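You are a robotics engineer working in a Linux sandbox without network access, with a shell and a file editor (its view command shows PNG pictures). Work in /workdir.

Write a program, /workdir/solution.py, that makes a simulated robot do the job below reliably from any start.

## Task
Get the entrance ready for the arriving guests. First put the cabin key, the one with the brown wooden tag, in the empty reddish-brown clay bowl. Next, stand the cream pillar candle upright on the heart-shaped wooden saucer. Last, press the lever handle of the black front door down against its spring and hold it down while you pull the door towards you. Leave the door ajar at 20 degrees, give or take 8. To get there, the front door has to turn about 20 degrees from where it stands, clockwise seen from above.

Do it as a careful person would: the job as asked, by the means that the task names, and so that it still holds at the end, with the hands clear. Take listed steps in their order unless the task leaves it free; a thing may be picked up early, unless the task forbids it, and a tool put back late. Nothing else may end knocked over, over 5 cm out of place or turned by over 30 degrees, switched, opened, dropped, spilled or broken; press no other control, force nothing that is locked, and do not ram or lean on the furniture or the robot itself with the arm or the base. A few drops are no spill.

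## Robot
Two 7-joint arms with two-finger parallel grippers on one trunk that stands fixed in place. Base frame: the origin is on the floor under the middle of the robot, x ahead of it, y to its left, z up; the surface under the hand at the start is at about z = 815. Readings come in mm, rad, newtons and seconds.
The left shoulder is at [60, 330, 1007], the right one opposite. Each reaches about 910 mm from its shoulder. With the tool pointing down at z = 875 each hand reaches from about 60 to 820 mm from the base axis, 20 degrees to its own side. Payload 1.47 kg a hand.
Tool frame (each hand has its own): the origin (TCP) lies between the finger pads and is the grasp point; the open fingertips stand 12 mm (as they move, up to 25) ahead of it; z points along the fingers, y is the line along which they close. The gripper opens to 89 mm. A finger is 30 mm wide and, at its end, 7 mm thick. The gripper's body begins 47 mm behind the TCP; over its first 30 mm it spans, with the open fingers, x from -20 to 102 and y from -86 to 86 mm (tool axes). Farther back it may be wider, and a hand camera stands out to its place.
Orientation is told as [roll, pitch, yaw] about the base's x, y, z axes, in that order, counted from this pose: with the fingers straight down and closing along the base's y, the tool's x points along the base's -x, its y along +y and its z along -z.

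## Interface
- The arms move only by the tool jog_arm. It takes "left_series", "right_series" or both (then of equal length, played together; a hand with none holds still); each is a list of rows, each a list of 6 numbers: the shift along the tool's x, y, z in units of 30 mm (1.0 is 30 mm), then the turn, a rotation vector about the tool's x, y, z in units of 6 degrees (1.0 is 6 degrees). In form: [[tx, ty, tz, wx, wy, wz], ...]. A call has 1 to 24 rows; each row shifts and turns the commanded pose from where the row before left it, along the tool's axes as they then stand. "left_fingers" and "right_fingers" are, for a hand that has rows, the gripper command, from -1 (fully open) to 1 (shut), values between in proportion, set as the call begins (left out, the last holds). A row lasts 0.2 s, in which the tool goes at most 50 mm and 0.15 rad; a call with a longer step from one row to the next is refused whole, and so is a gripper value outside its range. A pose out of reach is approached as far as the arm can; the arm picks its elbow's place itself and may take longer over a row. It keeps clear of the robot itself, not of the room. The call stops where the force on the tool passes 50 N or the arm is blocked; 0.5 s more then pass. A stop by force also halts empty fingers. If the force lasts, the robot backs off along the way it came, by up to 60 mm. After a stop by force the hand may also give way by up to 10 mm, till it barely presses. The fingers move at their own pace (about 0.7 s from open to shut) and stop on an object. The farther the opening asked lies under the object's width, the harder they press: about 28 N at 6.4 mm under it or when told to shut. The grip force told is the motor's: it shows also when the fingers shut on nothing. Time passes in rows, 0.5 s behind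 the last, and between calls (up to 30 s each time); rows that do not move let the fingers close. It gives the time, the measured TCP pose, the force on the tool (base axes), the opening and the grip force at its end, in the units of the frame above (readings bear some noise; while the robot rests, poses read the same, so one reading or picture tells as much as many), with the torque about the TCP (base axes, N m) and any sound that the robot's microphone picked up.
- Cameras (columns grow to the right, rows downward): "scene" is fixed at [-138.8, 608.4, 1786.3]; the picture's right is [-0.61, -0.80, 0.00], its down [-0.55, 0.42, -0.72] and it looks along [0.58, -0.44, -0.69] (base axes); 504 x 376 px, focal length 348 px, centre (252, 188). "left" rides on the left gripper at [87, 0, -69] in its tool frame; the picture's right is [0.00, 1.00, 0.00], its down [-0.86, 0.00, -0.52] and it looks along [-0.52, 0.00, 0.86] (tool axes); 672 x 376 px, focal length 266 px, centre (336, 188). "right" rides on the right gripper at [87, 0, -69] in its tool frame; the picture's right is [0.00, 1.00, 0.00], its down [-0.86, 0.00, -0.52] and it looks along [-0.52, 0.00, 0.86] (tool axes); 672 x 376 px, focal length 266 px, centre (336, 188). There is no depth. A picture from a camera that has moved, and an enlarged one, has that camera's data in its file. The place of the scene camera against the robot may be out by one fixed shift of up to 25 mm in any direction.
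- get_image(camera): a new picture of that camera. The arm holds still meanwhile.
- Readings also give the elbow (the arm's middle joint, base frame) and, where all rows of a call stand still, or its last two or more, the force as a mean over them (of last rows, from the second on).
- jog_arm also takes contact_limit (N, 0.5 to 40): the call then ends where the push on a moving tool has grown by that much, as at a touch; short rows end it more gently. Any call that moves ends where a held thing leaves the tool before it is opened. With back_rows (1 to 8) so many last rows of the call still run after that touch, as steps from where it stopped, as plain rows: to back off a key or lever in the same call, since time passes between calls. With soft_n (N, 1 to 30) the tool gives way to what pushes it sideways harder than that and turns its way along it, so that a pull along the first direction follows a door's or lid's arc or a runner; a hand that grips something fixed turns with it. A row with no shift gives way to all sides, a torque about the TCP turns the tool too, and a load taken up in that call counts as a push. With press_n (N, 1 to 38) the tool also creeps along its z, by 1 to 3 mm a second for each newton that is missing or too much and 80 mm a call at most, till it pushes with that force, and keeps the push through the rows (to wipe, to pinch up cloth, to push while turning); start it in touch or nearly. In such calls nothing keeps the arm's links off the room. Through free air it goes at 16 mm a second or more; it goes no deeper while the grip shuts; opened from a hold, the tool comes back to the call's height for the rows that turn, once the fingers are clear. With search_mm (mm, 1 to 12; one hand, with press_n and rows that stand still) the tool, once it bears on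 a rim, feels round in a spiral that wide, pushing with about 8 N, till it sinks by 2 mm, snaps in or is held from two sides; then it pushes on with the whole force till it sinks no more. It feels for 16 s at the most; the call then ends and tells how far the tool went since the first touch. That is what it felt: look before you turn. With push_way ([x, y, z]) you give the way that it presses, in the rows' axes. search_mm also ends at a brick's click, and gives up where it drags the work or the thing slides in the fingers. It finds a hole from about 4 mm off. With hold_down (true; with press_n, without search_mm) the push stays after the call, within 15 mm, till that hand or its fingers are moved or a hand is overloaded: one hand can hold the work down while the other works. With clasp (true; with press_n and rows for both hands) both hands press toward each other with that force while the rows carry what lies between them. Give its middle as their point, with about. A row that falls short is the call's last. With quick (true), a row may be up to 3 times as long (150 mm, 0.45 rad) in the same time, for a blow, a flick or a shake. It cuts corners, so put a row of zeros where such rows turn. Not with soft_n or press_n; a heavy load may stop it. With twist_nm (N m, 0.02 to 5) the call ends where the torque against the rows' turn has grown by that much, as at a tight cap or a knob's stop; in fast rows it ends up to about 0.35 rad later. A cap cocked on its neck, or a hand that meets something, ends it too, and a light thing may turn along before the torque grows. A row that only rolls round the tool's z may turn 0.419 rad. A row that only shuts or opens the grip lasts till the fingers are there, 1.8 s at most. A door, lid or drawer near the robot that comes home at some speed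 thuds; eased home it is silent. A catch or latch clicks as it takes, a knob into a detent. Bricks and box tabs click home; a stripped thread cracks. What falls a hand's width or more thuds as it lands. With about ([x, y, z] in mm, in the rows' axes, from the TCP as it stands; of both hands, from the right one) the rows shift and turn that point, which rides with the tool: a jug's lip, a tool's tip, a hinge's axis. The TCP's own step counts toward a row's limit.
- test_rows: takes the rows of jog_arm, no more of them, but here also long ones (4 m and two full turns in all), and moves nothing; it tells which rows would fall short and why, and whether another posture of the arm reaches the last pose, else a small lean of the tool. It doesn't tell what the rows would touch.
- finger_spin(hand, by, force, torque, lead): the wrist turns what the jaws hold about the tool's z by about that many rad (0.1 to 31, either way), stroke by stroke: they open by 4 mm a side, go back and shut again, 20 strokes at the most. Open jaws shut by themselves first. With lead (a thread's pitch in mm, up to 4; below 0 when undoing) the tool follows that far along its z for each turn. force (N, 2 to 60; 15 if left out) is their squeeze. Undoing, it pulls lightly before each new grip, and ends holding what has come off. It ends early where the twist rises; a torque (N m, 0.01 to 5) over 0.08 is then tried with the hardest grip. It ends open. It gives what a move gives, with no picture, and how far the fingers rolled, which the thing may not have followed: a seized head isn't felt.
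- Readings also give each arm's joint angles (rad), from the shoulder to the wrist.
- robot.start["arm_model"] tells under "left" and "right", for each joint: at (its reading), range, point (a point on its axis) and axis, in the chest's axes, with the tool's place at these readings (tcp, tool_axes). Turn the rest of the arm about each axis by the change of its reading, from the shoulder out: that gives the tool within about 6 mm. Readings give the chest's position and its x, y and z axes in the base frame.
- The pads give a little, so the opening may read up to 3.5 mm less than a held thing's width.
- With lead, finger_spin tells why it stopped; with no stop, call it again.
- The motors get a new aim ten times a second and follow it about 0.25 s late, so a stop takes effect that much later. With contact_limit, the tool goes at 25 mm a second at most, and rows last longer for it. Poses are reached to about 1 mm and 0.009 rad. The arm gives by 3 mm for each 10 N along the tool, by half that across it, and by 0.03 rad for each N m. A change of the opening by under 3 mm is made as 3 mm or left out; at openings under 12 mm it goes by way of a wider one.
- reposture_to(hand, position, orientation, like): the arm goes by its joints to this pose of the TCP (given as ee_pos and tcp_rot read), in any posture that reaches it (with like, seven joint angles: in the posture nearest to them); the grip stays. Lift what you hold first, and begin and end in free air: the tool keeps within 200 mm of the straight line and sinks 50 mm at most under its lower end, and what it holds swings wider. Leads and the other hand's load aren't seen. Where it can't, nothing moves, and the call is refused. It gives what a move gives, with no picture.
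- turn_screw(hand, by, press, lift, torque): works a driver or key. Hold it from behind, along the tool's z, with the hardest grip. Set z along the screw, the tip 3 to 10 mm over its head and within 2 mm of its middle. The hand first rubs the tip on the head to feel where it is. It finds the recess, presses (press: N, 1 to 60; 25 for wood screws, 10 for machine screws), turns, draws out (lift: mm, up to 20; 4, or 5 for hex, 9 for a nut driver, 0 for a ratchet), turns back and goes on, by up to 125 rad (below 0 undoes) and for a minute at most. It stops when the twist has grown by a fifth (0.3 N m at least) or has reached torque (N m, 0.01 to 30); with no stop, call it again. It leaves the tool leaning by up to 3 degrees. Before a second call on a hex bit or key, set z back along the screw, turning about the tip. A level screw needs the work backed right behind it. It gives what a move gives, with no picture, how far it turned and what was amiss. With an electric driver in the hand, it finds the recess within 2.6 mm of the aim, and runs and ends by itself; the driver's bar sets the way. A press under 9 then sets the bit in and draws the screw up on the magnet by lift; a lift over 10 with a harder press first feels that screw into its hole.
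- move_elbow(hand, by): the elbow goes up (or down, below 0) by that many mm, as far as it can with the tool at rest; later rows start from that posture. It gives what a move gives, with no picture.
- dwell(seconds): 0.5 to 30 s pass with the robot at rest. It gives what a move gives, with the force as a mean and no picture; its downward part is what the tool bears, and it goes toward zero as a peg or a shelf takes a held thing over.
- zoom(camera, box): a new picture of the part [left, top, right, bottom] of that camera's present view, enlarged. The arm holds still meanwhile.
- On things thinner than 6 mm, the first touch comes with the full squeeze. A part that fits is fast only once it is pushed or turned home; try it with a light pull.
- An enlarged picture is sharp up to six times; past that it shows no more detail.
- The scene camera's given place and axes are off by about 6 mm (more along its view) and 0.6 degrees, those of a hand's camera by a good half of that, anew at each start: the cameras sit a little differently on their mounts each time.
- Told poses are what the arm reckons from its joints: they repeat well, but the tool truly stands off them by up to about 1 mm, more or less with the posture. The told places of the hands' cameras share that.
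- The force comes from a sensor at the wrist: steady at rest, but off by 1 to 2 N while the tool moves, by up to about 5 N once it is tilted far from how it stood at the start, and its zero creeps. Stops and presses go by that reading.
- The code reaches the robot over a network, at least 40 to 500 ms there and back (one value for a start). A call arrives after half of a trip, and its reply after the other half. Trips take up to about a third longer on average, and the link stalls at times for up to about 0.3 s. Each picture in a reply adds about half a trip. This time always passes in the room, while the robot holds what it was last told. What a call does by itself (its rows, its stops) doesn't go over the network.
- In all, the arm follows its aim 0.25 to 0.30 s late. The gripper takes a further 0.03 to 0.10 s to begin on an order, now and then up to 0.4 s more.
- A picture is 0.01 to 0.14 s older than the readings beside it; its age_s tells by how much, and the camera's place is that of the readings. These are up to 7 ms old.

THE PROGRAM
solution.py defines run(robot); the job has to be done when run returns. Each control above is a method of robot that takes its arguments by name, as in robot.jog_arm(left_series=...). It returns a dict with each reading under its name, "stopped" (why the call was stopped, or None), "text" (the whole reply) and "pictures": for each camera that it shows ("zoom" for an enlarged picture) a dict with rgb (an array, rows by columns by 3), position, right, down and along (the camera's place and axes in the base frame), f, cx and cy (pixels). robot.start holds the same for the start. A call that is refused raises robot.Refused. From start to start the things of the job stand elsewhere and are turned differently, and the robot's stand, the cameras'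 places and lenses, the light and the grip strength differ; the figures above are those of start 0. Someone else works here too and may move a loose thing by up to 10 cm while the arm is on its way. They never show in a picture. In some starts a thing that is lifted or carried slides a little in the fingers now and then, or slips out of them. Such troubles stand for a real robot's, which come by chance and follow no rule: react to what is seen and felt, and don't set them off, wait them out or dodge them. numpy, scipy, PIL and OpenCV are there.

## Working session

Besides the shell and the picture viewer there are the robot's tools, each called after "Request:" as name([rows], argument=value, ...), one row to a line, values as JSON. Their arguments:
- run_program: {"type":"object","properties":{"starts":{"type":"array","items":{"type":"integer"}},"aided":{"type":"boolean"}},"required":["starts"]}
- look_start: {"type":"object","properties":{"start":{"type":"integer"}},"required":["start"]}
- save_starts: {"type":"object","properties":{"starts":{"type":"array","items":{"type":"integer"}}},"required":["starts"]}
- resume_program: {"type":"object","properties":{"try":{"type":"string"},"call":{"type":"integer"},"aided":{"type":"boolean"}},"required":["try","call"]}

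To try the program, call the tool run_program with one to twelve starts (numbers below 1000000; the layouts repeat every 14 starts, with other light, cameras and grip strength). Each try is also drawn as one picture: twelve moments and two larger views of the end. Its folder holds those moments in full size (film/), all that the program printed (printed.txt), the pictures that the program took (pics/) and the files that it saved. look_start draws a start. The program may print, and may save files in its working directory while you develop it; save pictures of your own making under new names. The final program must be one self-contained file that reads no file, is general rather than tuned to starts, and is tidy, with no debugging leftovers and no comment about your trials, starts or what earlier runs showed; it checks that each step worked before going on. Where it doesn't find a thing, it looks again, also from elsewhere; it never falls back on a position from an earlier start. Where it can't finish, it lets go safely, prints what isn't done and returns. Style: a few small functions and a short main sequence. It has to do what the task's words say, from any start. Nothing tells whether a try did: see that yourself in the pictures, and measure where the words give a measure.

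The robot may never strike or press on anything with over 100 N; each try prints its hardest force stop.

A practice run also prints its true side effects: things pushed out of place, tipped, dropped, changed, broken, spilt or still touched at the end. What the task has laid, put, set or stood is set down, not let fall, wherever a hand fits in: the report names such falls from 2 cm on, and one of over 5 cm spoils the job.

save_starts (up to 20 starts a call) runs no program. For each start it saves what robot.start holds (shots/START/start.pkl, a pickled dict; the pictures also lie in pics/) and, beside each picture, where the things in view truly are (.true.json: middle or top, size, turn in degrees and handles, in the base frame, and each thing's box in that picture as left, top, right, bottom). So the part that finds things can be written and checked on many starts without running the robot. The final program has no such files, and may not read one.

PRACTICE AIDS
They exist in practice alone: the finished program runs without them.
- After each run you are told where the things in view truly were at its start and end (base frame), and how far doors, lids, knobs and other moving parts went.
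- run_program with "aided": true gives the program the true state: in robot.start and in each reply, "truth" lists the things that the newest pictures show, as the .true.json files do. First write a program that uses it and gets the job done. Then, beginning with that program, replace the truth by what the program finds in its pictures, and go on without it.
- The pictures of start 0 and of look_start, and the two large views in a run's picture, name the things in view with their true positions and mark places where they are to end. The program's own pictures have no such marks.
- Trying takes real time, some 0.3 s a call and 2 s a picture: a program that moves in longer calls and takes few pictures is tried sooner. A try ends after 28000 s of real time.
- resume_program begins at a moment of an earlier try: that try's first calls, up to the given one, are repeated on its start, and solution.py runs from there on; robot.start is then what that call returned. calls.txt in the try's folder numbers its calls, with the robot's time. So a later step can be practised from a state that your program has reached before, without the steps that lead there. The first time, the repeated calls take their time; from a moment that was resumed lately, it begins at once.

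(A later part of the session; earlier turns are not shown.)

Request:
run_program(starts=[1,2,3,4,5,6,7,8,9,10,11,12], aided=true)

```text
start 1: the program ran to its end; ended at 98 s after 69 calls; force stops 0; side effects: none; picture: runs/006_start1/film.png
truly, at the start (base frame, mm): cabin key middle [365.0, -210.0, 822.0], turned 132.0 degrees; clay bowl top [430.0, -393.0, 819.0], turned 90.0 degrees; pillar candle middle [490.0, -257.0, 865.0], turned 10.0 degrees; heart saucer middle [400.0, -61.0, 821.0], turned 127.0 degrees; front door middle [722.0, 700.0, 999.0], turned to 0.0 degrees (shut 0.0, open 100.0); red wine bottle middle [620.0, -119.0, 1450.0], turned -94.0 degrees; red wine bottle middle [621.0, -210.0, 1450.0], turned -102.0 degrees; red wine bottle middle [620.0, -30.0, 1450.0], turned -94.0 degrees; red wine bottle middle [620.0, -300.0, 1450.0], turned -96.0 degrees; white wine bottle middle [621.0, -410.0, 1450.0], turned -85.0 degrees
truly, at the end (base frame, mm): cabin key middle [430.0, -376.0, 853.0], turned 91.0 degrees; clay bowl top [430.0, -393.0, 819.0], turned 90.0 degrees; pillar candle middle [400.0, -61.0, 877.0], turned 12.0 degrees; heart saucer middle [400.0, -61.0, 821.0], turned 127.0 degrees; front door middle [722.0, 700.0, 999.0], turned to 0.0 degrees (shut 0.0, open 100.0); front door lever middle [722.0, 412.0, 1021.0], turned to -0.0 degrees (shut 0.0, open 40.0); red wine bottle middle [621.0, -210.0, 1450.0], turned -102.0 degrees; red wine bottle middle [620.0, -119.0, 1450.0], turned -94.0 degrees; clay bowl middle [430.0, -393.0, 843.0], turned 90.0 degrees; red wine bottle middle [620.0, -300.0, 1450.0], turned -96.0 degrees; wax firelighter middle [546.0, -338.0, 829.0], turned -89.0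 degrees; red wine bottle middle [620.0, -30.0, 1450.0], turned -94.0 degrees; wax firelighter middle [580.0, -338.0, 829.0], turned -91.0 degrees; wax firelighter middle [545.0, -382.0, 829.0], turned -91.0 degrees; wax firelighter middle [581.0, -381.0, 829.0], turned -89.0 degrees; wax firelighter middle [616.0, -337.0, 829.0], turned -92.0 degrees
truly, parts that move: front door turns from 0 (shut) to 100 (open) degrees: 0 at the start, 0 to 0 on the way, 0 at the end; front door lever turns from 0 (shut) to 40 (open) degrees: -0 at the start, -0 to -0 on the way, -0 at the end
 as much as was asked; the commanded pose now lies on the row's line, as far along as t <candle ([504.0, -187.0, 865.0], 10.0, 0)>
28.6 [ 505. -187.  904.] w88.8 g0.0 F[-0.1 -0.2  0.1] 
30.2 [ 505. -187.  965.] w88.8 g0.0 F[-0.1 -0.3  0. ] 
34.7 [ 370. -179. 1144.] w88.8 g0.1 F[-0.1 -0.2 -0.1] 
37.7 [ 385. -233.  965.] w88.8 g0.1 F[-0.2 -0.2  0.2] 
39.6 [ 385. -233.  966.] w43.7 g0.0 F[-0.1 -0.1  0.2] 
41.2 [ 386. -234.  879.] w43.7 g0.1 F[-0.5 -0.2 -0.1] 
43.3 [ 385. -233.  843.] w43.7 g0.1 F[ 0.1 -0.2  0.2] 
45.0 [ 385. -233.  843.] w27.9 g27.8 F[-0.1 -0.4  0.3] 
46.3 [ 387. -233.  870.] w27.9 g28.5 F[-0.2  0.  -0.2]  <key ([366.0, -211.0, 849.0], 132.0, 0)>
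51.6 [ 430. -420.  920.] w27.9 g27.5 F[ 0.2 -0.2 -0.2]  <key ([430.0, -382.0, 910.0], 90.0, 21)>
54.8 [ 429. -419.  868.] w27.9 g27.9 F[ 0.  -0.3  0. ] stopped in row 2 (right hand): the force on the tool changed by as much as was asked; the commanded pose now lies on the row's line, as far along as t <key ([429.0, -381.0, 858.0], 90.0, 21)>
56.5 [ 430. -419.  868.] w39.9 g0.1 F[ 0.2 -0.1  0.1]  <key ([430.0, -376.0, 853.0], 91.0, 28)>
58.5 [ 430. -458.  949.] w39.9 g0.0 F[ 0.2 -0.1  0.1] 
62.6 [ 370. -180. 1147.] w88.8 g0.1 F[ 0.1 -0.3  0.1] 
65.7 [ 506. -186.  965.] w88.8 g0.0 F[ 0.  -0.3 -0.3] 
68.9 [ 505. -188.  904.] w88.8 g0.1 F[ 0.  -0.3  0.3] 
70.8 [ 505. -188.  904.] w63.6 g27.9 F[ 0.2 -0.1  0.5] 
72.4 [ 505. -187.  941.] w8.0 g19.7 F[0.8 0.1 2. ] stopped in row 4 (right hand): the held thing left the tool; the commanded pose is now the measured one <candle ([506.0, -186.0, 866.0], 12.0, 1)>
74.5 [ 505. -187.  941.] w88.8 g0.1 F[ 0.  -0.3  0. ]  <candle ([507.0, -185.0, 865.0], 12.0, 0)>
77.8 [ 370. -180. 1145.] w88.8 g0.1 F[ 0.  -0.3  0.2] 
80.9 [ 507. -185.  966.] w88.8 g0.0 F[ 0.  -0.3  0. ] 
84.1 [ 507. -185.  904.] w88.8 g0.1 F[-0.1 -0.4  0.3] 
86.0 [ 507. -185.  904.] w63.2 g28.2 F[ 0.5 -0.2  0.2] 
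87.5 [ 507. -185.  940.] w63.2 g27.9 F[ 0.  -0.5 -2.9]  <candle ([507.0, -185.0, 900.0], 12.0, 0)>
90.0 [400. -62. 941.] w63.2 g27.6 F[ 0.2 -0.8 -3. ]  <candle ([400.0, -62.0, 901.0], 12.0, 0)>
92.1 [400. -61. 916.] w63.2 g28.0 F[-0.2 -0.7 -2.2] stopped in row 2 (right hand): the force on the tool changed by as much as was asked; the commanded pose now lies on the row's line, as far along as t <candle ([400.0, -61.0, 877.0], 12.0, 0)>
94.0 [400. -61. 916.] w88.8 g0.0 F[ 0.1 -0.4  0. ] 
95.4 [400. -61. 965.] w88.8 g0.1 F[ 0.  -0.5  0.2] 
98.3 [ 370. -180. 1144.] w88.8 g0.1 F[-0.1 -0.5  0.1]

start 2: the program ran to its end; ended at 97 s after 58 calls; force stops 0; side effects: none; picture: runs/006_start2/film.png
truly, at the start (base frame, mm): cabin key middle [380.0, -221.0, 822.0], turned 90.0 degrees; clay bowl top [430.0, -371.0, 819.0], turned 90.0 degrees; pillar candle middle [466.0, -233.0, 865.0], turned -111.0 degrees; heart saucer middle [387.0, -41.0, 821.0], turned -57.0 degrees; front door middle [722.0, 750.0, 999.0], turned to 0.0 degrees (shut 0.0, open 100.0); red wine bottle middle [620.0, -69.0, 1450.0], turned -94.0 degrees; red wine bottle middle [620.0, 20.0, 1450.0], turned -94.0 degrees; front door lever middle [722.0, 462.0, 1021.0], turned to -0.0 degrees (shut 0.0, open 40.0); red wine bottle middle [621.0, -160.0, 1450.0], turned -102.0 degrees; red wine bottle middle [620.0, -250.0, 1450.0], turned -96.0 degrees
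truly, at the end (base frame, mm): cabin key middle [429.0, -357.0, 854.0], turned 89.0 degrees; clay bowl top [431.0, -374.0, 819.0], turned 90.0 degrees; pillar candle middle [387.0, -42.0, 877.0], turned -111.0 degrees; heart saucer middle [388.0, -40.0, 821.0], turned -57.0 degrees; front door middle [722.0, 750.0, 999.0], turned to 0.0 degrees (shut 0.0, open 100.0); front door lever middle [722.0, 462.0, 1021.0], turned to -0.0 degrees (shut 0.0, open 40.0); clay bowl middle [431.0, -374.0, 843.0], turned 90.0 degrees; red wine bottle middle [621.0, -160.0, 1450.0], turned -102.0 degrees; red wine bottle middle [620.0, -250.0, 1450.0], turned -96.0 degrees; red wine bottle middle [620.0, -69.0, 1450.0], turned -94.0 degrees; wax firelighter middle [546.0, -316.0, 829.0], turned -89.0 degrees; wax firelighter middle [580.0, -316.0, 829.0], turned -91.0 degrees; wax firelighter middle [545.0, -360.0, 829.0], turned -91.0 degrees; white wine bottle middle [621.0, -360.0, 1450.0], turned -85.0 degrees; red wine bottle middle [620.0, 20.0, 1450.0], turned -94.0 degrees; wax firelighter middle [581.0, -359.0, 829.0], turned -89.0 degrees
truly, parts that move: front door turns from 0 (shut) to 100 (open) degrees: 0 at the start, 0 to 0 on the way, 0 at the end; front door lever turns from 0 (shut) to 40 (open) degrees: -0 at the start, -0 to -0 on the way, -0 at the end
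)>
27.5 [ 466. -233.  940.] w63.2 g28.0 F[-0.1  0.  -3. ]  <candle ([466.0, -233.0, 901.0], -111.0, 0)>
29.4 [ 480. -163.  940.] w63.2 g27.8 F[ 0.1  0.1 -2.4]  <candle ([481.0, -162.0, 901.0], -111.0, 0)>
32.4 [ 481. -163.  904.] w63.2 g27.5 F[-0.2  0.2 -2.1] stopped in row 2 (right hand): the force on the tool changed by as much as was asked; the commanded pose now lies on the row's line, as far along as t <candle ([481.0, -162.0, 865.0], -111.0, 0)>
34.5 [ 481. -163.  904.] w88.8 g0.1 F[-0.1  0.2  0.2] 
36.3 [ 481. -163.  965.] w88.8 g0.1 F[-0.2  0.4  0. ] 
41.2 [ 370. -180. 1146.] w88.8 g0.0 F[-0.2  0.1  0. ] 
45.7 [ 380. -252.  965.] w88.8 g0.0 F[0.  0.3 0.1]  <bowl ([430.0, -371.0, 819.0], 90.0, None)>
48.0 [ 380. -252.  965.] w43.5 g0.0 F[0.1 0.4 0. ] 
49.7 [ 380. -252.  880.] w43.5 g0.1 F[0.1 0.4 0.2] 
52.0 [ 380. -252.  842.] w43.5 g0.1 F[0.  0.4 0.3] 
54.3 [ 380. -252.  842.] w28.1 g27.6 F[0.  0.3 0.2]  <bowl ([430.0, -371.0, 843.0], 90.0, 0)>
55.7 [ 380. -252.  870.] w28.1 g28.2 F[-0.1  0.4 -0.4]  <key ([380.0, -221.0, 850.0], 90.0, 0)>
61.0 [ 429. -397.  920.] w28.1 g27.5 F[-0.2  0.3 -0.5]  <key ([430.0, -361.0, 915.0], 90.0, 25)>
64.6 [ 430. -397.  865.] w28.1 g27.4 F[-0.3  0.5 -0.4] stopped in row 2 (right hand): the force on the tool changed by as much as was asked; the commanded pose now lies on the row's line, as far along as t <key ([430.0, -360.0, 860.0], 90.0, 25)> <bowl ([431.0, -374.0, 843.0], 90.0, 0)>
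66.7 [ 431. -398.  865.] w40.0 g0.0 F[-0.2  0.2 -0.1]  <key ([429.0, -357.0, 854.0], 89.0, 28)> <bowl ([431.0, -374.0, 819.0], 90.0, None)>
68.9 [ 431. -436.  947.] w40.0 g0.0 F[-0.2  0.5 -0.6] 
73.4 [ 370. -180. 1145.] w88.8 g0.0 F[0.  0.2 0. ] 
77.1 [ 482. -163.  965.] w88.8 g0.1 F[0.  0.3 0. ] 
80.7 [ 482. -161.  904.] w88.8 g0.0 F[-0.1  0.3  0.2]  <bowl ([431.0, -374.0, 843.0], 90.0, 0)>
83.0 [ 481. -161.  904.] w63.7 g27.9 F[-0.3  0.4  0.1] 
84.5 [ 482. -162.  940.] w63.7 g27.6 F[-0.2  0.2 -3. ]  <candle ([483.0, -163.0, 901.0], -111.0, 0)>
87.2 [388. -41. 940.] w63.7 g27.8 F[ 0.3  0.6 -2.6]  <candle ([388.0, -41.0, 901.0], -111.0, 0)>
89.7 [387. -41. 916.] w63.7 g27.1 F[-0.4  0.2 -1.8] stopped in row 2 (right hand): the force on the tool changed by as much as was asked; the commanded pose now lies on the row's line, as far along as t <candle ([387.0, -42.0, 877.0], -111.0, 0)>
92.0 [387. -41. 916.] w88.8 g0.1 F[0.  0.2 0.2] 
93.5 [386. -41. 965.] w88.8 g0.2 F[-0.2  0.2 -0.2] 
97.0 [ 369. -180. 1145.] w88.8 g0.1 F[-0.1  0.3  0. ]

start 3: the program ran to its end; ended at 87 s after 54 calls; force stops 0; side effects: none; picture: runs/006_start3/film.png
truly, at the start (base frame, mm): cabin key middle [380.0, -156.0, 822.0], turned 90.0 degrees; clay bowl top [430.0, -306.0, 819.0], turned 90.0 degrees; pillar candle middle [497.0, -142.0, 865.0], turned 94.0 degrees; heart saucer middle [489.0, -23.0, 821.0], turned 64.0 degrees; front door middle [722.0, 700.0, 999.0], turned to 0.0 degrees (shut 0.0, open 100.0); red wine bottle middle [620.0, -30.0, 1450.0], turned -94.0 degrees; red wine bottle middle [620.0, -120.0, 1450.0], turned -94.0 degrees; clay bowl middle [430.0, -306.0, 843.0], turned 90.0 degrees; red wine bottle middle [620.0, -210.0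, 1450.0], turned -102.0 degrees
truly, at the end (base frame, mm): cabin key middle [431.0, -293.0, 853.0], turned 91.0 degrees; clay bowl top [430.0, -310.0, 819.0], turned 90.0 degrees; pillar candle middle [489.0, -23.0, 877.0], turned 94.0 degrees; heart saucer middle [489.0, -23.0, 821.0], turned 64.0 degrees; front door middle [722.0, 700.0, 999.0], turned to 0.0 degrees (shut 0.0, open 100.0); front door lever middle [722.0, 411.0, 1021.0], turned to -0.0 degrees (shut 0.0, open 40.0); clay bowl middle [430.0, -310.0, 843.0], turned 90.0 degrees; wax firelighter middle [546.0, -251.0, 829.0], turned -89.0 degrees; red wine bottle middle [620.0, -210.0, 1450.0], turned -102.0 degrees; red wine bottle middle [620.0, -120.0, 1450.0], turned -94.0 degrees; wax firelighter middle [545.0, -296.0, 829.0], turned -91.0 degrees; wax firelighter middle [580.0, -251.0, 829.0], turned -91.0 degrees; red wine bottle middle [620.0, -300.0, 1450.0], turned -96.0 degrees; wax firelighter middle [546.0, -340.0, 829.0], turned -89.0 degrees; wax firelighter middle [581.0, -295.0, 829.0], turned -89.0 degrees; red wine bottle middle [620.0, -30.0, 1450.0], turned -94.0 degrees
truly, parts that move: front door turns from 0 (shut) to 100 (open) degrees: 0 at the start, 0 to 0 on the way, 0 at the end; front door lever turns from 0 (shut) to 40 (open) degrees: -0 at the start, -0 to -0 on the way, -0 at the end
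6.1 [-0.264 -0.881  0.332  2.391 -0.106  1.096  2.224] None
8.3 [ 400.  541. 1149.] w88.9 g0.1 F[-0.1 -0.2  0.5] 
10.2 [ 470.  429. 1040.] w88.9 g0.1 F[-0.2  0.  -0.2] 
12.8 [ 370. -180. 1145.] w88.9 g0.0 F[ 0.1  0.6 -0.1] 
17.0 [ 380. -187.  964.] w88.9 g0.1 F[-0.2  0.3 -0.1] 
19.0 [ 380. -187.  964.] w43.6 g0.0 F[-0.1  0.4 -0.1] 
20.7 [ 380. -186.  880.] w43.6 g0.1 F[ 0.   0.5 -0.4]  <key ([383.0, -98.0, 822.0], 90.0, 0)>
22.9 [ 380. -187.  842.] w43.6 g0.1 F[ 0.   0.4 -0.1]  <key ([384.0, -72.0, 822.0], 89.0, 0)>
24.9 [ 380. -187.  842.] w0.0 g23.1 F[0.  0.5 0. ] 
26.8 [ 380. -187.  842.] w43.6 g0.1 F[-0.1  0.5  0. ] 
28.9 [ 380. -187.  943.] w43.6 g0.0 F[-0.1  0.5 -0.2] 
32.9 [ 369. -179. 1144.] w88.9 g0.0 F[-0.2  0.3 -0.3] 
37.1 [ 383. -103.  964.] w88.9 g0.1 F[-0.1  0.4  0. ] 
39.1 [ 383. -103.  965.] w43.6 g0.1 F[-0.1  0.4 -0.2] 
40.8 [ 384. -103.  880.] w43.6 g0.0 F[-0.1  0.4  0. ] 
43.0 [ 383. -103.  842.] w43.6 g0.2 F[-0.1  0.6 -0.1] 
44.8 [ 383. -103.  842.] w28.1 g27.4 F[ 0.   0.5 -0.1] 
46.1 [ 383. -103.  870.] w28.1 g27.8 F[-0.2  0.6 -0.5]  <key ([383.0, -72.0, 850.0], 89.0, 0)>
52.5 [ 430. -333.  920.] w28.1 g27.4 F[-0.2  0.8 -0.4]  <key ([430.0, -296.0, 915.0], 90.0, 25)>
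56.0 [ 430. -332.  864.] w28.1 g28.0 F[-0.2  0.8 -0.8] stopped in row 2 (right hand): the force on the tool changed by as much as was asked; the commanded pose now lies on the row's line, as far along as t <key ([430.0, -295.0, 859.0], 90.0, 25)> <bowl ([430.0, -310.0, 819.0], 90.0, None)>
57.8 [ 430. -332.  864.] w40.0 g0.1 F[-0.2  0.9 -0.6]  <key ([431.0, -293.0, 853.0], 91.0, 28)>
59.9 [ 430. -371.  946.] w40.0 g0.0 F[-0.2  0.9 -0.6] 
64.1 [ 371. -179. 1145.] w88.9 g0.0 F[-0.1  0.7 -0.2] 
68.3 [ 497. -143.  966.] w88.9 g0.0 F[-0.2  0.4 -0.5] 
71.6 [ 497. -142.  904.] w88.9 g0.1 F[-0.2  0.4  0. ] 
73.7 [ 497. -142.  904.] w64.1 g27.7 F[ 0.3  0.9 -0.1] 
75.1 [ 497. -142.  940.] w64.1 g28.2 F[ 0.1  0.5 -3.2]  <candle ([497.0, -142.0, 900.0], 94.0, 0)>
77.3 [490. -23. 940.] w64.1 g27.8 F[-0.1  0.5 -2.8]  <candle ([489.0, -23.0, 901.0], 94.0, 0)>
79.5 [490. -23. 916.] w64.1 g27.8 F[-0.2  0.5 -2.6] stopped in row 2 (right hand): the force on the tool changed by as much as was asked; the commanded pose now lies on the row's line, as far along as t <candle ([489.0, -23.0, 877.0], 94.0, 0)>
81.3 [490. -23. 916.] w88.9 g0.1 F[-0.2  0.3 -0.1] 
82.8 [489. -23. 965.] w88.9 g0.1 F[-0.3  0.5 -0.4] 
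87.0 [ 369. -180. 1145.] w88.9 g0.0 F[-0.1  0.5 -0.2]

start 4: the program ran to its end; ended at 63 s after 42 calls; force stops 0; side effects: none; picture: runs/006_start4/film.png
truly, at the start (base frame, mm): cabin key middle [341.0, -200.0, 822.0], turned 90.0 degrees; clay bowl top [391.0, -350.0, 819.0], turned 90.0 degrees; pillar candle middle [438.0, -145.0, 865.0], turned 109.0 degrees; heart saucer middle [443.0, -35.0, 821.0], turned 173.0 degrees; front door middle [722.0, 700.0, 999.0], turned to 0.0 degrees (shut 0.0, open 100.0); wax firelighter middle [507.0, -295.0, 829.0], turned -89.0 degrees; clay bowl middle [391.0, -350.0, 843.0], turned 90.0 degrees; red wine bottle middle [620.0, -119.0, 1450.0], turned -94.0 degrees; red wine bottle middle [620.0, -30.0, 1450.0], turned -94.0 degrees; wax firelighter middle [541.0, -295.0, 829.0], turned -91.0 degrees; wax firelighter middle [506.0, -340.0, 829.0], turned -91.0 degrees; red wine bottle middle [621.0, -210.0, 1450.0], turned -102.0 degrees; wax firelighter middle [577.0, -294.0, 829.0], turned -92.0 degrees; wax firelighter middle [542.0, -338.0, 829.0], turned -89.0 degrees; firelighter tin middle [541.0, -340.0, 830.0], turned -90.0 degrees; wax firelighter middle [577.0, -338.0, 829.0], turned -94.0 degrees
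truly, at the end (base frame, mm): cabin key middle [391.0, -333.0, 854.0], turned 90.0 degrees; clay bowl top [391.0, -351.0, 819.0], turned 90.0 degrees; pillar candle middle [443.0, -35.0, 877.0], turned 109.0 degrees; heart saucer middle [443.0, -35.0, 821.0], turned 173.0 degrees; front door middle [722.0, 700.0, 999.0], turned to 0.0 degrees (shut 0.0, open 100.0); front door lever middle [722.0, 412.0, 1021.0], turned to -0.0 degrees (shut 0.0, open 40.0); clay bowl middle [391.0, -351.0, 843.0], turned 90.0 degrees; wax firelighter middle [507.0, -295.0, 829.0], turned -89.0 degrees; red wine bottle middle [621.0, -210.0, 1450.0], turned -102.0 degrees; red wine bottle middle [620.0, -119.0, 1450.0], turned -94.0 degrees; wax firelighter middle [541.0, -295.0, 829.0], turned -91.0 degrees; wax firelighter middle [506.0, -340.0, 829.0], turned -91.0 degrees; red wine bottle middle [620.0, -300.0, 1450.0], turned -96.0 degrees; wax firelighter middle [542.0, -338.0, 829.0], turned -89.0 degrees; wax firelighter middle [577.0, -294.0, 829.0], turned -92.0 degrees; red wine bottle middle [620.0, -30.0, 1450.0], turned -94.0 degrees
truly, parts that move: front door turns from 0 (shut) to 100 (open) degrees: 0 at the start, 0 to 0 on the way, 0 at the end; front door lever turns from 0 (shut) to 40 (open) degrees: -0 at the start, -0 to -0 on the way, -0 at the end
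6.0 [-0.26  -0.883  0.325  2.395 -0.103  1.093  2.218] None
8.1 [ 399.  541. 1150.] w88.7 g0.0 F[0.3 0.  0.8] 
9.8 [ 470.  430. 1039.] w88.7 g0.1 F[ 0.4  0.  -0.4] 
11.9 [ 370. -180. 1145.] w88.7 g0.0 F[ 0.   0.  -0.1] 
16.1 [ 341. -231.  966.] w88.7 g0.0 F[-0.1  0.   0. ] 
17.9 [ 341. -231.  966.] w44.5 g0.0 F[ 0.2  0.1 -0.1] 
19.7 [ 341. -231.  879.] w44.5 g0.1 F[ 0.7  0.2 -0.5] 
21.8 [ 341. -231.  842.] w44.5 g0.1 F[0.  0.1 0. ] 
23.7 [ 341. -231.  843.] w28.1 g22.8 F[0.1 0.1 0.1]  <bowl ([391.0, -350.0, 843.0], 90.0, 0)>
24.9 [ 341. -231.  870.] w28.1 g22.6 F[ 0.  -0.1 -0.3]  <key ([340.0, -199.0, 849.0], 90.0, 0)>
29.8 [ 391. -377.  921.] w28.1 g23.1 F[ 0.1 -0.1 -0.2]  <key ([391.0, -340.0, 915.0], 90.0, 24)>
33.0 [ 391. -376.  867.] w28.1 g23.3 F[ 0.3  0.  -0.4] stopped in row 2 (right hand): the force on the tool changed by as much as was asked; the commanded pose now lies on the row's line, as far along as t <key ([391.0, -338.0, 859.0], 90.0, 23)>
34.8 [ 391. -376.  867.] w40.0 g0.0 F[ 0.2 -0.1  0.1]  <key ([391.0, -333.0, 854.0], 90.0, 28)> <bowl ([391.0, -351.0, 819.0], 90.0, None)>
36.6 [ 390. -414.  949.] w40.0 g0.1 F[ 0.5  0.1 -0.2] 
40.8 [ 371. -180. 1145.] w88.7 g0.1 F[ 0.2  0.  -0.2] 
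45.1 [ 438. -145.  965.] w88.7 g0.1 F[ 0.2 -0.1  0.2] 
48.2 [ 439. -146.  904.] w88.7 g0.1 F[ 0.1 -0.3  0.3]  <bowl ([391.0, -351.0, 843.0], 90.0, 0)>
50.0 [ 438. -145.  904.] w63.5 g22.7 F[ 0.3 -0.2  0.6] 
51.4 [ 438. -144.  940.] w63.5 g22.6 F[-0.1 -0.1 -2.9]  <candle ([438.0, -144.0, 901.0], 109.0, 0)>
53.3 [444. -35. 941.] w63.5 g22.9 F[ 0.   0.1 -2.3]  <candle ([444.0, -34.0, 902.0], 109.0, 1)>
55.4 [442. -36. 916.] w63.5 g23.1 F[ 0.3 -0.2 -2.2] stopped in row 2 (right hand): the force on the tool changed by as much as was asked; the commanded pose now lies on the row's line, as far along as t <candle ([443.0, -35.0, 877.0], 109.0, 0)>
57.1 [442. -36. 916.] w88.7 g0.0 F[-0.4  0.1 -0.1] 
58.5 [442. -36. 966.] w88.7 g0.1 F[-0.1  0.1  0.1] 
62.8 [ 371. -178. 1146.] w88.7 g0.0 F[-0.1  0.   0.2]

start 5: the program ran to its end; ended at 96 s after 58 calls; force stops 0; side effects: none; picture: runs/006_start5/film.png
truly, at the start (base frame, mm): cabin key middle [380.0, -239.0, 822.0], turned 90.0 degrees; clay bowl top [430.0, -389.0, 819.0], turned 90.0 degrees; pillar candle middle [454.0, -220.0, 865.0], turned 36.0 degrees; heart saucer middle [473.0, -35.0, 821.0], turned 25.0 degrees; front door middle [722.0, 700.0, 999.0], turned to 0.0 degrees (shut 0.0, open 100.0); red wine bottle middle [620.0, -30.0, 1450.0], turned -94.0 degrees; red wine bottle middle [620.0, -119.0, 1450.0], turned -94.0 degrees; red wine bottle middle [621.0, -210.0, 1450.0], turned -102.0 degrees; front door lever middle [722.0, 412.0, 1021.0], turned to -0.0 degrees (shut 0.0, open 40.0); red wine bottle middle [620.0, -300.0, 1450.0], turned -96.0 degrees
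truly, at the end (base frame, mm): cabin key middle [431.0, -373.0, 854.0], turned 91.0 degrees; clay bowl top [430.0, -392.0, 819.0], turned 90.0 degrees; pillar candle middle [473.0, -35.0, 877.0], turned 36.0 degrees; heart saucer middle [473.0, -35.0, 821.0], turned 25.0 degrees; front door middle [722.0, 700.0, 999.0], turned to 0.0 degrees (shut 0.0, open 100.0); front door lever middle [722.0, 412.0, 1021.0], turned to -0.0 degrees (shut 0.0, open 40.0); red wine bottle middle [621.0, -210.0, 1450.0], turned -102.0 degrees; red wine bottle middle [620.0, -119.0, 1450.0], turned -94.0 degrees; clay bowl middle [430.0, -392.0, 843.0], turned 90.0 degrees; red wine bottle middle [620.0, -300.0, 1450.0], turned -96.0 degrees; wax firelighter middle [546.0, -334.0, 829.0], turned -89.0 degrees; red wine bottle middle [620.0, -30.0, 1450.0], turned -94.0 degrees; wax firelighter middle [580.0, -334.0, 829.0], turned -91.0 degrees; wax firelighter middle [545.0, -378.0, 829.0], turned -91.0 degrees; wax firelighter middle [581.0, -377.0, 829.0], turned -89.0 degrees; wax firelighter middle [616.0, -333.0, 829.0], turned -92.0 degrees
truly, parts that move: front door turns from 0 (shut) to 100 (open) degrees: 0 at the start, 0 to 0 on the way, 0 at the end; front door lever turns from 0 (shut) to 40 (open) degrees: -0 at the start, -0 to -0 on the way, -0 at the end
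 [ 370. -180. 1145.] w88.8 g0.1 F[ 0.  -0.1  0.2] 
19.4 [ 454. -220.  964.] w88.8 g0.1 F[ 0.2 -0.2 -0.1] 
22.8 [ 454. -220.  904.] w88.8 g0.0 F[ 0.2 -0.2  0.3] 
25.1 [ 454. -220.  904.] w63.6 g27.9 F[0.6 0.1 0. ] 
26.6 [ 454. -220.  940.] w63.6 g27.4 F[ 0.  -0.1 -2.9]  <candle ([454.0, -220.0, 901.0], 35.0, 0)>
28.5 [ 469. -150.  940.] w63.6 g27.9 F[-0.1 -0.3 -2.9]  <candle ([469.0, -149.0, 900.0], 36.0, 0)>
31.4 [ 469. -150.  904.] w63.6 g28.0 F[ 0.2 -0.2 -2.1] stopped in row 2 (right hand): the force on the tool changed by as much as was asked; the commanded pose now lies on the row's line, as far along as t <candle ([469.0, -150.0, 865.0], 35.0, 0)>
33.5 [ 469. -150.  904.] w88.8 g0.1 F[-0.1 -0.2  0.2] 
35.3 [ 469. -150.  965.] w88.8 g0.1 F[ 0.  -0.4 -0.2] 
40.1 [ 371. -180. 1144.] w88.8 g0.1 F[ 0.  -0.1 -0.2] 
44.5 [ 380. -270.  966.] w88.8 g0.1 F[ 0.1 -0.2 -0.1] 
46.8 [ 380. -270.  966.] w44.4 g0.1 F[ 0.  -0.1  0. ] 
48.5 [ 380. -270.  880.] w44.4 g0.2 F[0.  0.1 0.1] 
50.8 [ 380. -270.  841.] w44.4 g0.2 F[-0.3 -0.2  0.1] 
52.8 [ 380. -270.  841.] w28.0 g27.9 F[-0.5 -0.2  0.2] 
54.2 [ 380. -270.  870.] w28.0 g27.9 F[ 0.1 -0.1  0.1]  <key ([380.0, -238.0, 851.0], 90.0, 0)>
59.4 [ 430. -416.  920.] w28.0 g27.8 F[-0.2  0.   0. ]  <key ([430.0, -380.0, 916.0], 90.0, 25)>
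63.1 [ 429. -415.  863.] w28.0 g27.7 F[-0.4  0.  -0.2] stopped in row 2 (right hand): the force on the tool changed by as much as was asked; the commanded pose now lies on the row's line, as far along as t <key ([430.0, -378.0, 859.0], 90.0, 25)>
65.1 [ 430. -415.  863.] w40.0 g0.0 F[-0.1 -0.1  0.1]  <key ([431.0, -373.0, 854.0], 91.0, 28)>
67.2 [ 429. -453.  946.] w40.0 g0.0 F[-0.1 -0.1 -0.1] 
71.6 [ 371. -180. 1145.] w88.8 g0.1 F[-0.1  0.1 -0.1] 
76.2 [ 469. -151.  965.] w88.8 g0.0 F[-0.1  0.1  0.1] 
79.7 [ 469. -149.  904.] w88.8 g0.0 F[-0.2 -0.1  0.3] 
81.7 [ 469. -149.  904.] w64.0 g27.7 F[0.1 0.6 0. ] 
83.2 [ 468. -151.  940.] w64.0 g27.5 F[-0.1  0.  -2.8]  <candle ([468.0, -152.0, 900.0], 35.0, 0)>
85.5 [472. -34. 941.] w64.0 g27.6 F[-0.1 -0.1 -2.7]  <candle ([473.0, -35.0, 901.0], 35.0, 0)>
87.9 [473. -34. 916.] w64.0 g27.8 F[-0.2 -0.3 -1.9] stopped in row 2 (right hand): the force on the tool changed by as much as was asked; the commanded pose now lies on the row's line, as far along as t <candle ([473.0, -35.0, 877.0], 35.0, 0)>
89.9 [473. -34. 916.] w88.8 g0.0 F[-0.1 -0.2  0.1] 
91.4 [473. -35. 966.] w88.8 g0.1 F[0. 0. 0.] 
96.0 [ 370. -180. 1146.] w88.8 g0.1 F[-0.2  0.1  0. ]

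start 6: the program ran to its end; ended at 136 s after 74 calls; force stops 0; side effects: none; picture: runs/006_start6/film.png
truly, at the start (base frame, mm): cabin key middle [394.0, -136.0, 822.0], turned 3.0 degrees; clay bowl top [430.0, -379.0, 819.0], turned 90.0 degrees; pillar candle middle [345.0, -239.0, 865.0], turned 174.0 degrees; heart saucer middle [448.0, -25.0, 821.0], turned -77.0 degrees; front door middle [722.0, 700.0, 999.0], turned to 0.0 degrees (shut 0.0, open 100.0); front door lever middle [722.0, 412.0, 1021.0], turned to -0.0 degrees (shut 0.0, open 40.0); red wine bottle middle [620.0, -30.0, 1450.0], turned -94.0 degrees; red wine bottle middle [620.0, -119.0, 1450.0], turned -94.0 degrees; red wine bottle middle [621.0, -210.0, 1450.0], turned -102.0 degrees
truly, at the end (base frame, mm): cabin key middle [430.0, -362.0, 854.0], turned 90.0 degrees; clay bowl top [430.0, -380.0, 819.0], turned 90.0 degrees; pillar candle middle [449.0, -26.0, 877.0], turned 168.0 degrees; heart saucer middle [448.0, -25.0, 821.0], turned -77.0 degrees; front door middle [722.0, 700.0, 999.0], turned to 0.0 degrees (shut 0.0, open 100.0); front door lever middle [722.0, 412.0, 1021.0], turned to -0.0 degrees (shut 0.0, open 40.0); clay bowl middle [430.0, -380.0, 843.0], turned 90.0 degrees; red wine bottle middle [621.0, -210.0, 1450.0], turned -102.0 degrees; red wine bottle middle [620.0, -119.0, 1450.0], turned -94.0 degrees; red wine bottle middle [620.0, -300.0, 1450.0], turned -96.0 degrees; wax firelighter middle [546.0, -324.0, 829.0], turned -89.0 degrees; red wine bottle middle [620.0, -30.0, 1450.0], turned -94.0 degrees; wax firelighter middle [580.0, -324.0, 829.0], turned -91.0 degrees; wax firelighter middle [545.0, -368.0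, 829.0], turned -91.0 degrees; wax firelighter middle [581.0, -367.0, 829.0], turned -89.0 degrees; wax firelighter middle [616.0, -323.0, 829.0], turned -92.0 degrees
truly, parts that move: front door turns from 0 (shut) to 100 (open) degrees: 0 at the start, 0 to 0 on the way, 0 at the end; front door lever turns from 0 (shut) to 40 (open) degrees: -0 at the start, -0 to -0 on the way, -0 at the end
 0.1 -2.8]  <candle ([344.0, -239.0, 875.0], 175.0, 0)>
60.5 [ 356. -265.  940.] w63.3 g27.6 F[-0.1  0.4 -2.9]  <candle ([355.0, -264.0, 875.0], 175.0, 0)>
62.1 [ 355. -265.  930.] w63.3 g28.0 F[-0.2  0.2 -1.9] stopped in row 1 (right hand): the force on the tool changed by as much as was asked; the commanded pose now lies on the row's line, as far along as t <candle ([355.0, -264.0, 865.0], 175.0, 0)>
64.2 [ 355. -264.  930.] w88.9 g0.1 F[ 0.1  0.  -0.1] 
65.5 [ 355. -265.  965.] w88.9 g0.0 F[-0.2  0.1 -0.2] 
75.4 [ 370. -179. 1144.] w88.9 g0.0 F[-0.1  0.   0.1] 
83.2 [ 362. -139.  965.] w88.9 g0.0 F[ 0.1 -0.2  0. ]  <bowl ([430.0, -379.0, 819.0], 90.0, None)>
85.3 [ 362. -139.  965.] w44.1 g0.0 F[ 0.2 -0.2 -0.1] 
87.0 [ 363. -138.  880.] w44.1 g0.1 F[0.2 0.  0.2] 
89.2 [ 363. -138.  842.] w43.8 g0.0 F[0.3 0.2 0.1] 
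91.0 [ 363. -138.  843.] w28.0 g28.1 F[0.2 0.1 0.1]  <bowl ([430.0, -379.0, 843.0], 90.0, 0)>
92.3 [ 363. -138.  870.] w28.0 g27.6 F[ 0.   0.1 -0.5]  <key ([394.0, -136.0, 849.0], 3.0, 0)>
97.8 [ 430. -405.  920.] w28.0 g27.6 F[ 0.1  0.1 -0.4]  <key ([430.0, -370.0, 915.0], 90.0, 25)>
101.1 [ 430. -406.  867.] w28.0 g28.2 F[ 0.4 -0.1 -0.3] stopped in row 2 (right hand): the force on the tool changed by as much as was asked; the commanded pose now lies on the row's line, as far along as t <key ([430.0, -370.0, 861.0], 90.0, 25)>
103.0 [ 430. -406.  867.] w39.9 g0.2 F[0.4 0.  0. ]  <key ([430.0, -362.0, 854.0], 90.0, 28)> <bowl ([430.0, -380.0, 819.0], 90.0, None)>
105.1 [ 429. -443.  949.] w39.9 g0.0 F[ 0.6  0.  -0.1] 
109.3 [ 370. -180. 1145.] w88.9 g0.1 F[ 0.2 -0.1  0. ] 
114.4 [ 356. -265.  965.] w88.9 g0.0 F[0.2 0.1 0.2] 
117.7 [ 355. -264.  904.] w88.9 g0.1 F[0.  0.2 0.1]  <bowl ([430.0, -380.0, 843.0], 90.0, 0)>
119.8 [ 355. -264.  904.] w64.0 g28.0 F[ 0.4 -0.1  0.1] 
121.2 [ 354. -264.  940.] w64.0 g28.0 F[ 0.1 -0.2 -2.9]  <candle ([355.0, -264.0, 900.0], 175.0, 0)>
124.7 [450. -26. 939.] w63.7 g26.6 F[ 0.   0.1 -2.7]  <bowl ([430.0, -380.0, 819.0], 90.0, None)> <candle ([450.0, -26.0, 899.0], 170.0, 0)>
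127.0 [449. -26. 915.] w63.3 g26.3 F[ 0.3 -0.1 -1.4] stopped in row 2 (right hand): the force on the tool changed by as much as was asked; the commanded pose now lies on the row's line, as far along as t <bowl ([430.0, -380.0, 843.0], 90.0, 0)> <candle ([449.0, -26.0, 877.0], 168.0, 0)>
129.2 [449. -26. 915.] w88.9 g0.0 F[0.1 0.  0.4] 
130.7 [449. -25. 965.] w88.9 g0.0 F[0.2 0.  0. ] 
135.7 [ 370. -179. 1146.] w88.9 g0.0 F[0.2 0.1 0.1]

start 7: the program ran to its end; ended at 65 s after 42 calls; force stops 0; side effects: none; picture: runs/006_start7/film.png
truly, at the start (base frame, mm): cabin key middle [394.0, -245.0, 822.0], turned 63.0 degrees; clay bowl top [382.0, -438.0, 819.0], turned 161.0 degrees; pillar candle middle [494.0, -257.0, 865.0], turned 44.0 degrees; heart saucer middle [385.0, -27.0, 821.0], turned 50.0 degrees; front door middle [722.0, 700.0, 999.0], turned to 0.0 degrees (shut 0.0, open 100.0); wax firelighter middle [580.0, -295.0, 829.0], turned -89.0 degrees; red wine bottle middle [620.0, -119.0, 1450.0], turned -94.0 degrees; red wine bottle middle [621.0, -210.0, 1450.0], turned -102.0 degrees; clay bowl middle [382.0, -438.0, 843.0], turned 161.0 degrees; wax firelighter middle [579.0, -339.0, 829.0], turned -91.0 degrees; red wine bottle middle [620.0, -30.0, 1450.0], turned -94.0 degrees; wax firelighter middle [614.0, -295.0, 829.0], turned -91.0 degrees; red wine bottle middle [620.0, -300.0, 1450.0], turned -96.0 degrees; wax firelighter middle [615.0, -338.0, 829.0], turned -89.0 degrees; wax firelighter middle [650.0, -294.0, 829.0], turned -92.0 degrees; wax firelighter middle [580.0, -384.0, 829.0], turned -89.0 degrees
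truly, at the end (base frame, mm): cabin key middle [383.0, -423.0, 853.0], turned 92.0 degrees; clay bowl top [382.0, -440.0, 819.0], turned 161.0 degrees; pillar candle middle [385.0, -27.0, 877.0], turned 44.0 degrees; heart saucer middle [385.0, -27.0, 821.0], turned 50.0 degrees; front door middle [722.0, 700.0, 999.0], turned to 0.0 degrees (shut 0.0, open 100.0); front door lever middle [722.0, 412.0, 1021.0], turned to -0.0 degrees (shut 0.0, open 40.0); red wine bottle middle [621.0, -210.0, 1450.0], turned -102.0 degrees; red wine bottle middle [620.0, -119.0, 1450.0], turned -94.0 degrees; red wine bottle middle [620.0, -300.0, 1450.0], turned -96.0 degrees; wax firelighter middle [580.0, -295.0, 829.0], turned -89.0 degrees; red wine bottle middle [620.0, -30.0, 1450.0], turned -94.0 degrees; clay bowl middle [382.0, -440.0, 843.0], turned 161.0 degrees; wax firelighter middle [579.0, -339.0, 829.0], turned -91.0 degrees; wax firelighter middle [614.0, -295.0, 829.0], turned -91.0 degrees; wax firelighter middle [615.0, -338.0, 829.0], turned -89.0 degrees; wax firelighter middle [580.0, -384.0, 829.0], turned -89.0 degrees
truly, parts that move: front door turns from 0 (shut) to 100 (open) degrees: 0 at the start, 0 to 0 on the way, 0 at the end; front door lever turns from 0 (shut) to 40 (open) degrees: -0 at the start, -0 to -0 on the way, -0 at the end
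6.1 [-0.264 -0.883  0.326  2.393 -0.101  1.096  2.217] None
8.8 [ 400.  539. 1150.] w88.9 g0.1 F[-0.7 -0.2 -0.5] 
11.3 [ 470.  431. 1040.] w88.9 g0.0 F[-0.4 -0.3 -0.3] 
13.0 [ 370. -180. 1144.] w88.9 g0.1 F[0.  0.2 0.1] 
17.9 [ 381. -273.  965.] w88.9 g0.0 F[0.  0.2 0.1] 
19.9 [ 381. -273.  965.] w43.7 g0.1 F[-0.1  0.2  0.3] 
21.5 [ 380. -272.  880.] w43.7 g0.0 F[-0.1  0.1  0.3] 
23.6 [ 379. -273.  842.] w43.7 g0.1 F[0.  0.1 0.3] 
25.5 [ 379. -273.  842.] w28.1 g28.0 F[-0.1  0.3  0.3]  <bowl ([382.0, -438.0, 843.0], 161.0, 0)>
26.8 [ 380. -273.  870.] w28.1 g28.6 F[ 0.   0.1 -0.4]  <key ([394.0, -244.0, 850.0], 63.0, 0)>
32.1 [ 382. -464.  921.] w28.1 g28.2 F[ 0.   0.1 -0.3]  <key ([382.0, -427.0, 916.0], 90.0, 25)>
35.4 [ 382. -464.  864.] w28.1 g28.1 F[-0.1  0.  -0.4] stopped in row 2 (right hand): the force on the tool changed by as much as was asked; the commanded pose now lies on the row's line, as far along as t <key ([381.0, -427.0, 860.0], 90.0, 25)>
37.1 [ 382. -464.  864.] w39.9 g0.1 F[ 0.   0.1 -0.1]  <key ([383.0, -423.0, 853.0], 92.0, 28)> <bowl ([382.0, -440.0, 819.0], 161.0, None)>
38.9 [ 382. -502.  947.] w39.9 g0.0 F[ 0.   0.2 -0.1] 
43.1 [ 370. -181. 1146.] w88.9 g0.1 F[0.  0.1 0.2] 
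46.6 [ 494. -256.  964.] w88.9 g0.1 F[0.1 0.2 0.2] 
49.7 [ 494. -257.  904.] w88.9 g0.1 F[0.  0.3 0.3] 
51.6 [ 495. -257.  905.] w63.8 g27.9 F[0.6 0.4 0.3]  <bowl ([382.0, -440.0, 843.0], 161.0, 0)>
53.0 [ 493. -257.  940.] w63.8 g27.9 F[ 0.2  0.2 -2.6]  <candle ([493.0, -257.0, 900.0], 44.0, 0)>
56.4 [386. -26. 941.] w63.8 g27.6 F[ 0.2  0.1 -2.7]  <candle ([385.0, -26.0, 901.0], 44.0, 0)>
58.4 [386. -27. 916.] w63.8 g28.1 F[ 0.1  0.1 -2.3] stopped in row 2 (right hand): the force on the tool changed by as much as was asked; the commanded pose now lies on the row's line, as far along as t <candle ([385.0, -27.0, 877.0], 44.0, 0)>
60.4 [386. -27. 916.] w88.9 g0.1 F[0.1 0.3 0.4] 
61.8 [385. -27. 965.] w88.9 g0.0 F[0.1 0.2 0.1] 
65.1 [ 370. -179. 1145.] w88.9 g0.0 F[0.  0.2 0.2]

start 8: the program ran to its end; ended at 93 s after 59 calls; force stops 0; side effects: none; picture: runs/006_start8/film.png
truly, at the start (base frame, mm): cabin key middle [375.0, -256.0, 822.0], turned -159.0 degrees; clay bowl top [371.0, -415.0, 819.0], turned 95.0 degrees; pillar candle middle [495.0, -268.0, 865.0], turned 131.0 degrees; heart saucer middle [423.0, -88.0, 821.0], turned 17.0 degrees; front door middle [722.0, 650.0, 999.0], turned to 0.0 degrees (shut 0.0, open 100.0); red wine bottle middle [620.0, -80.0, 1450.0], turned -94.0 degrees; red wine bottle middle [620.0, -170.0, 1450.0], turned -94.0 degrees; front door lever middle [722.0, 361.0, 1021.0], turned to -0.0 degrees (shut 0.0, open 40.0)
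truly, at the end (base frame, mm): cabin key middle [372.0, -400.0, 854.0], turned 90.0 degrees; clay bowl top [371.0, -418.0, 819.0], turned 95.0 degrees; pillar candle middle [423.0, -88.0, 877.0], turned 131.0 degrees; heart saucer middle [424.0, -88.0, 821.0], turned 17.0 degrees; front door middle [722.0, 650.0, 999.0], turned to 0.0 degrees (shut 0.0, open 100.0); front door lever middle [722.0, 361.0, 1021.0], turned to -0.0 degrees (shut 0.0, open 40.0); red wine bottle middle [620.0, -170.0, 1450.0], turned -94.0 degrees; red wine bottle middle [620.0, -80.0, 1450.0], turned -94.0 degrees; clay bowl middle [371.0, -418.0, 843.0], turned 95.0 degrees; wax firelighter middle [546.0, -384.0, 829.0], turned -89.0 degrees; wax firelighter middle [580.0, -384.0, 829.0], turned -91.0 degrees; wax firelighter middle [545.0, -429.0, 829.0], turned -91.0 degrees; wax firelighter middle [616.0, -383.0, 829.0], turned -92.0 degrees
truly, parts that move: front door turns from 0 (shut) to 100 (open) degrees: 0 at the start, 0 to 0 on the way, 0 at the end; front door lever turns from 0 (shut) to 40 (open) degrees: -0 at the start, -0 to -0 on the way, -0 at the end
.0], 131.0, 0)>
29.8 [ 510. -198.  904.] w63.9 g27.4 F[ 0.4 -0.1 -2.3] stopped in row 2 (right hand): the force on the tool changed by as much as was asked; the commanded pose now lies on the row's line, as far along as t <candle ([509.0, -198.0, 865.0], 131.0, 0)>
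32.0 [ 510. -198.  904.] w88.7 g0.0 F[ 0.3 -0.1 -0.2] 
33.7 [ 510. -198.  965.] w88.7 g0.0 F[ 0.  -0.3 -0.4] 
38.6 [ 370. -180. 1144.] w88.7 g0.1 F[ 0.1  0.  -0.3] 
41.6 [ 404. -244.  966.] w88.7 g0.1 F[ 0.   0.  -0.4]  <bowl ([371.0, -415.0, 819.0], 95.0, None)>
43.9 [ 404. -244.  965.] w43.5 g0.0 F[-0.2  0.  -0.2] 
45.6 [ 404. -245.  880.] w43.5 g0.2 F[ 0.  -0.1 -0.1] 
47.8 [ 403. -246.  842.] w43.5 g0.1 F[ 0.   0.  -0.3] 
50.1 [ 404. -245.  842.] w27.9 g28.2 F[0.2 0.2 0. ]  <bowl ([371.0, -415.0, 843.0], 95.0, 0)>
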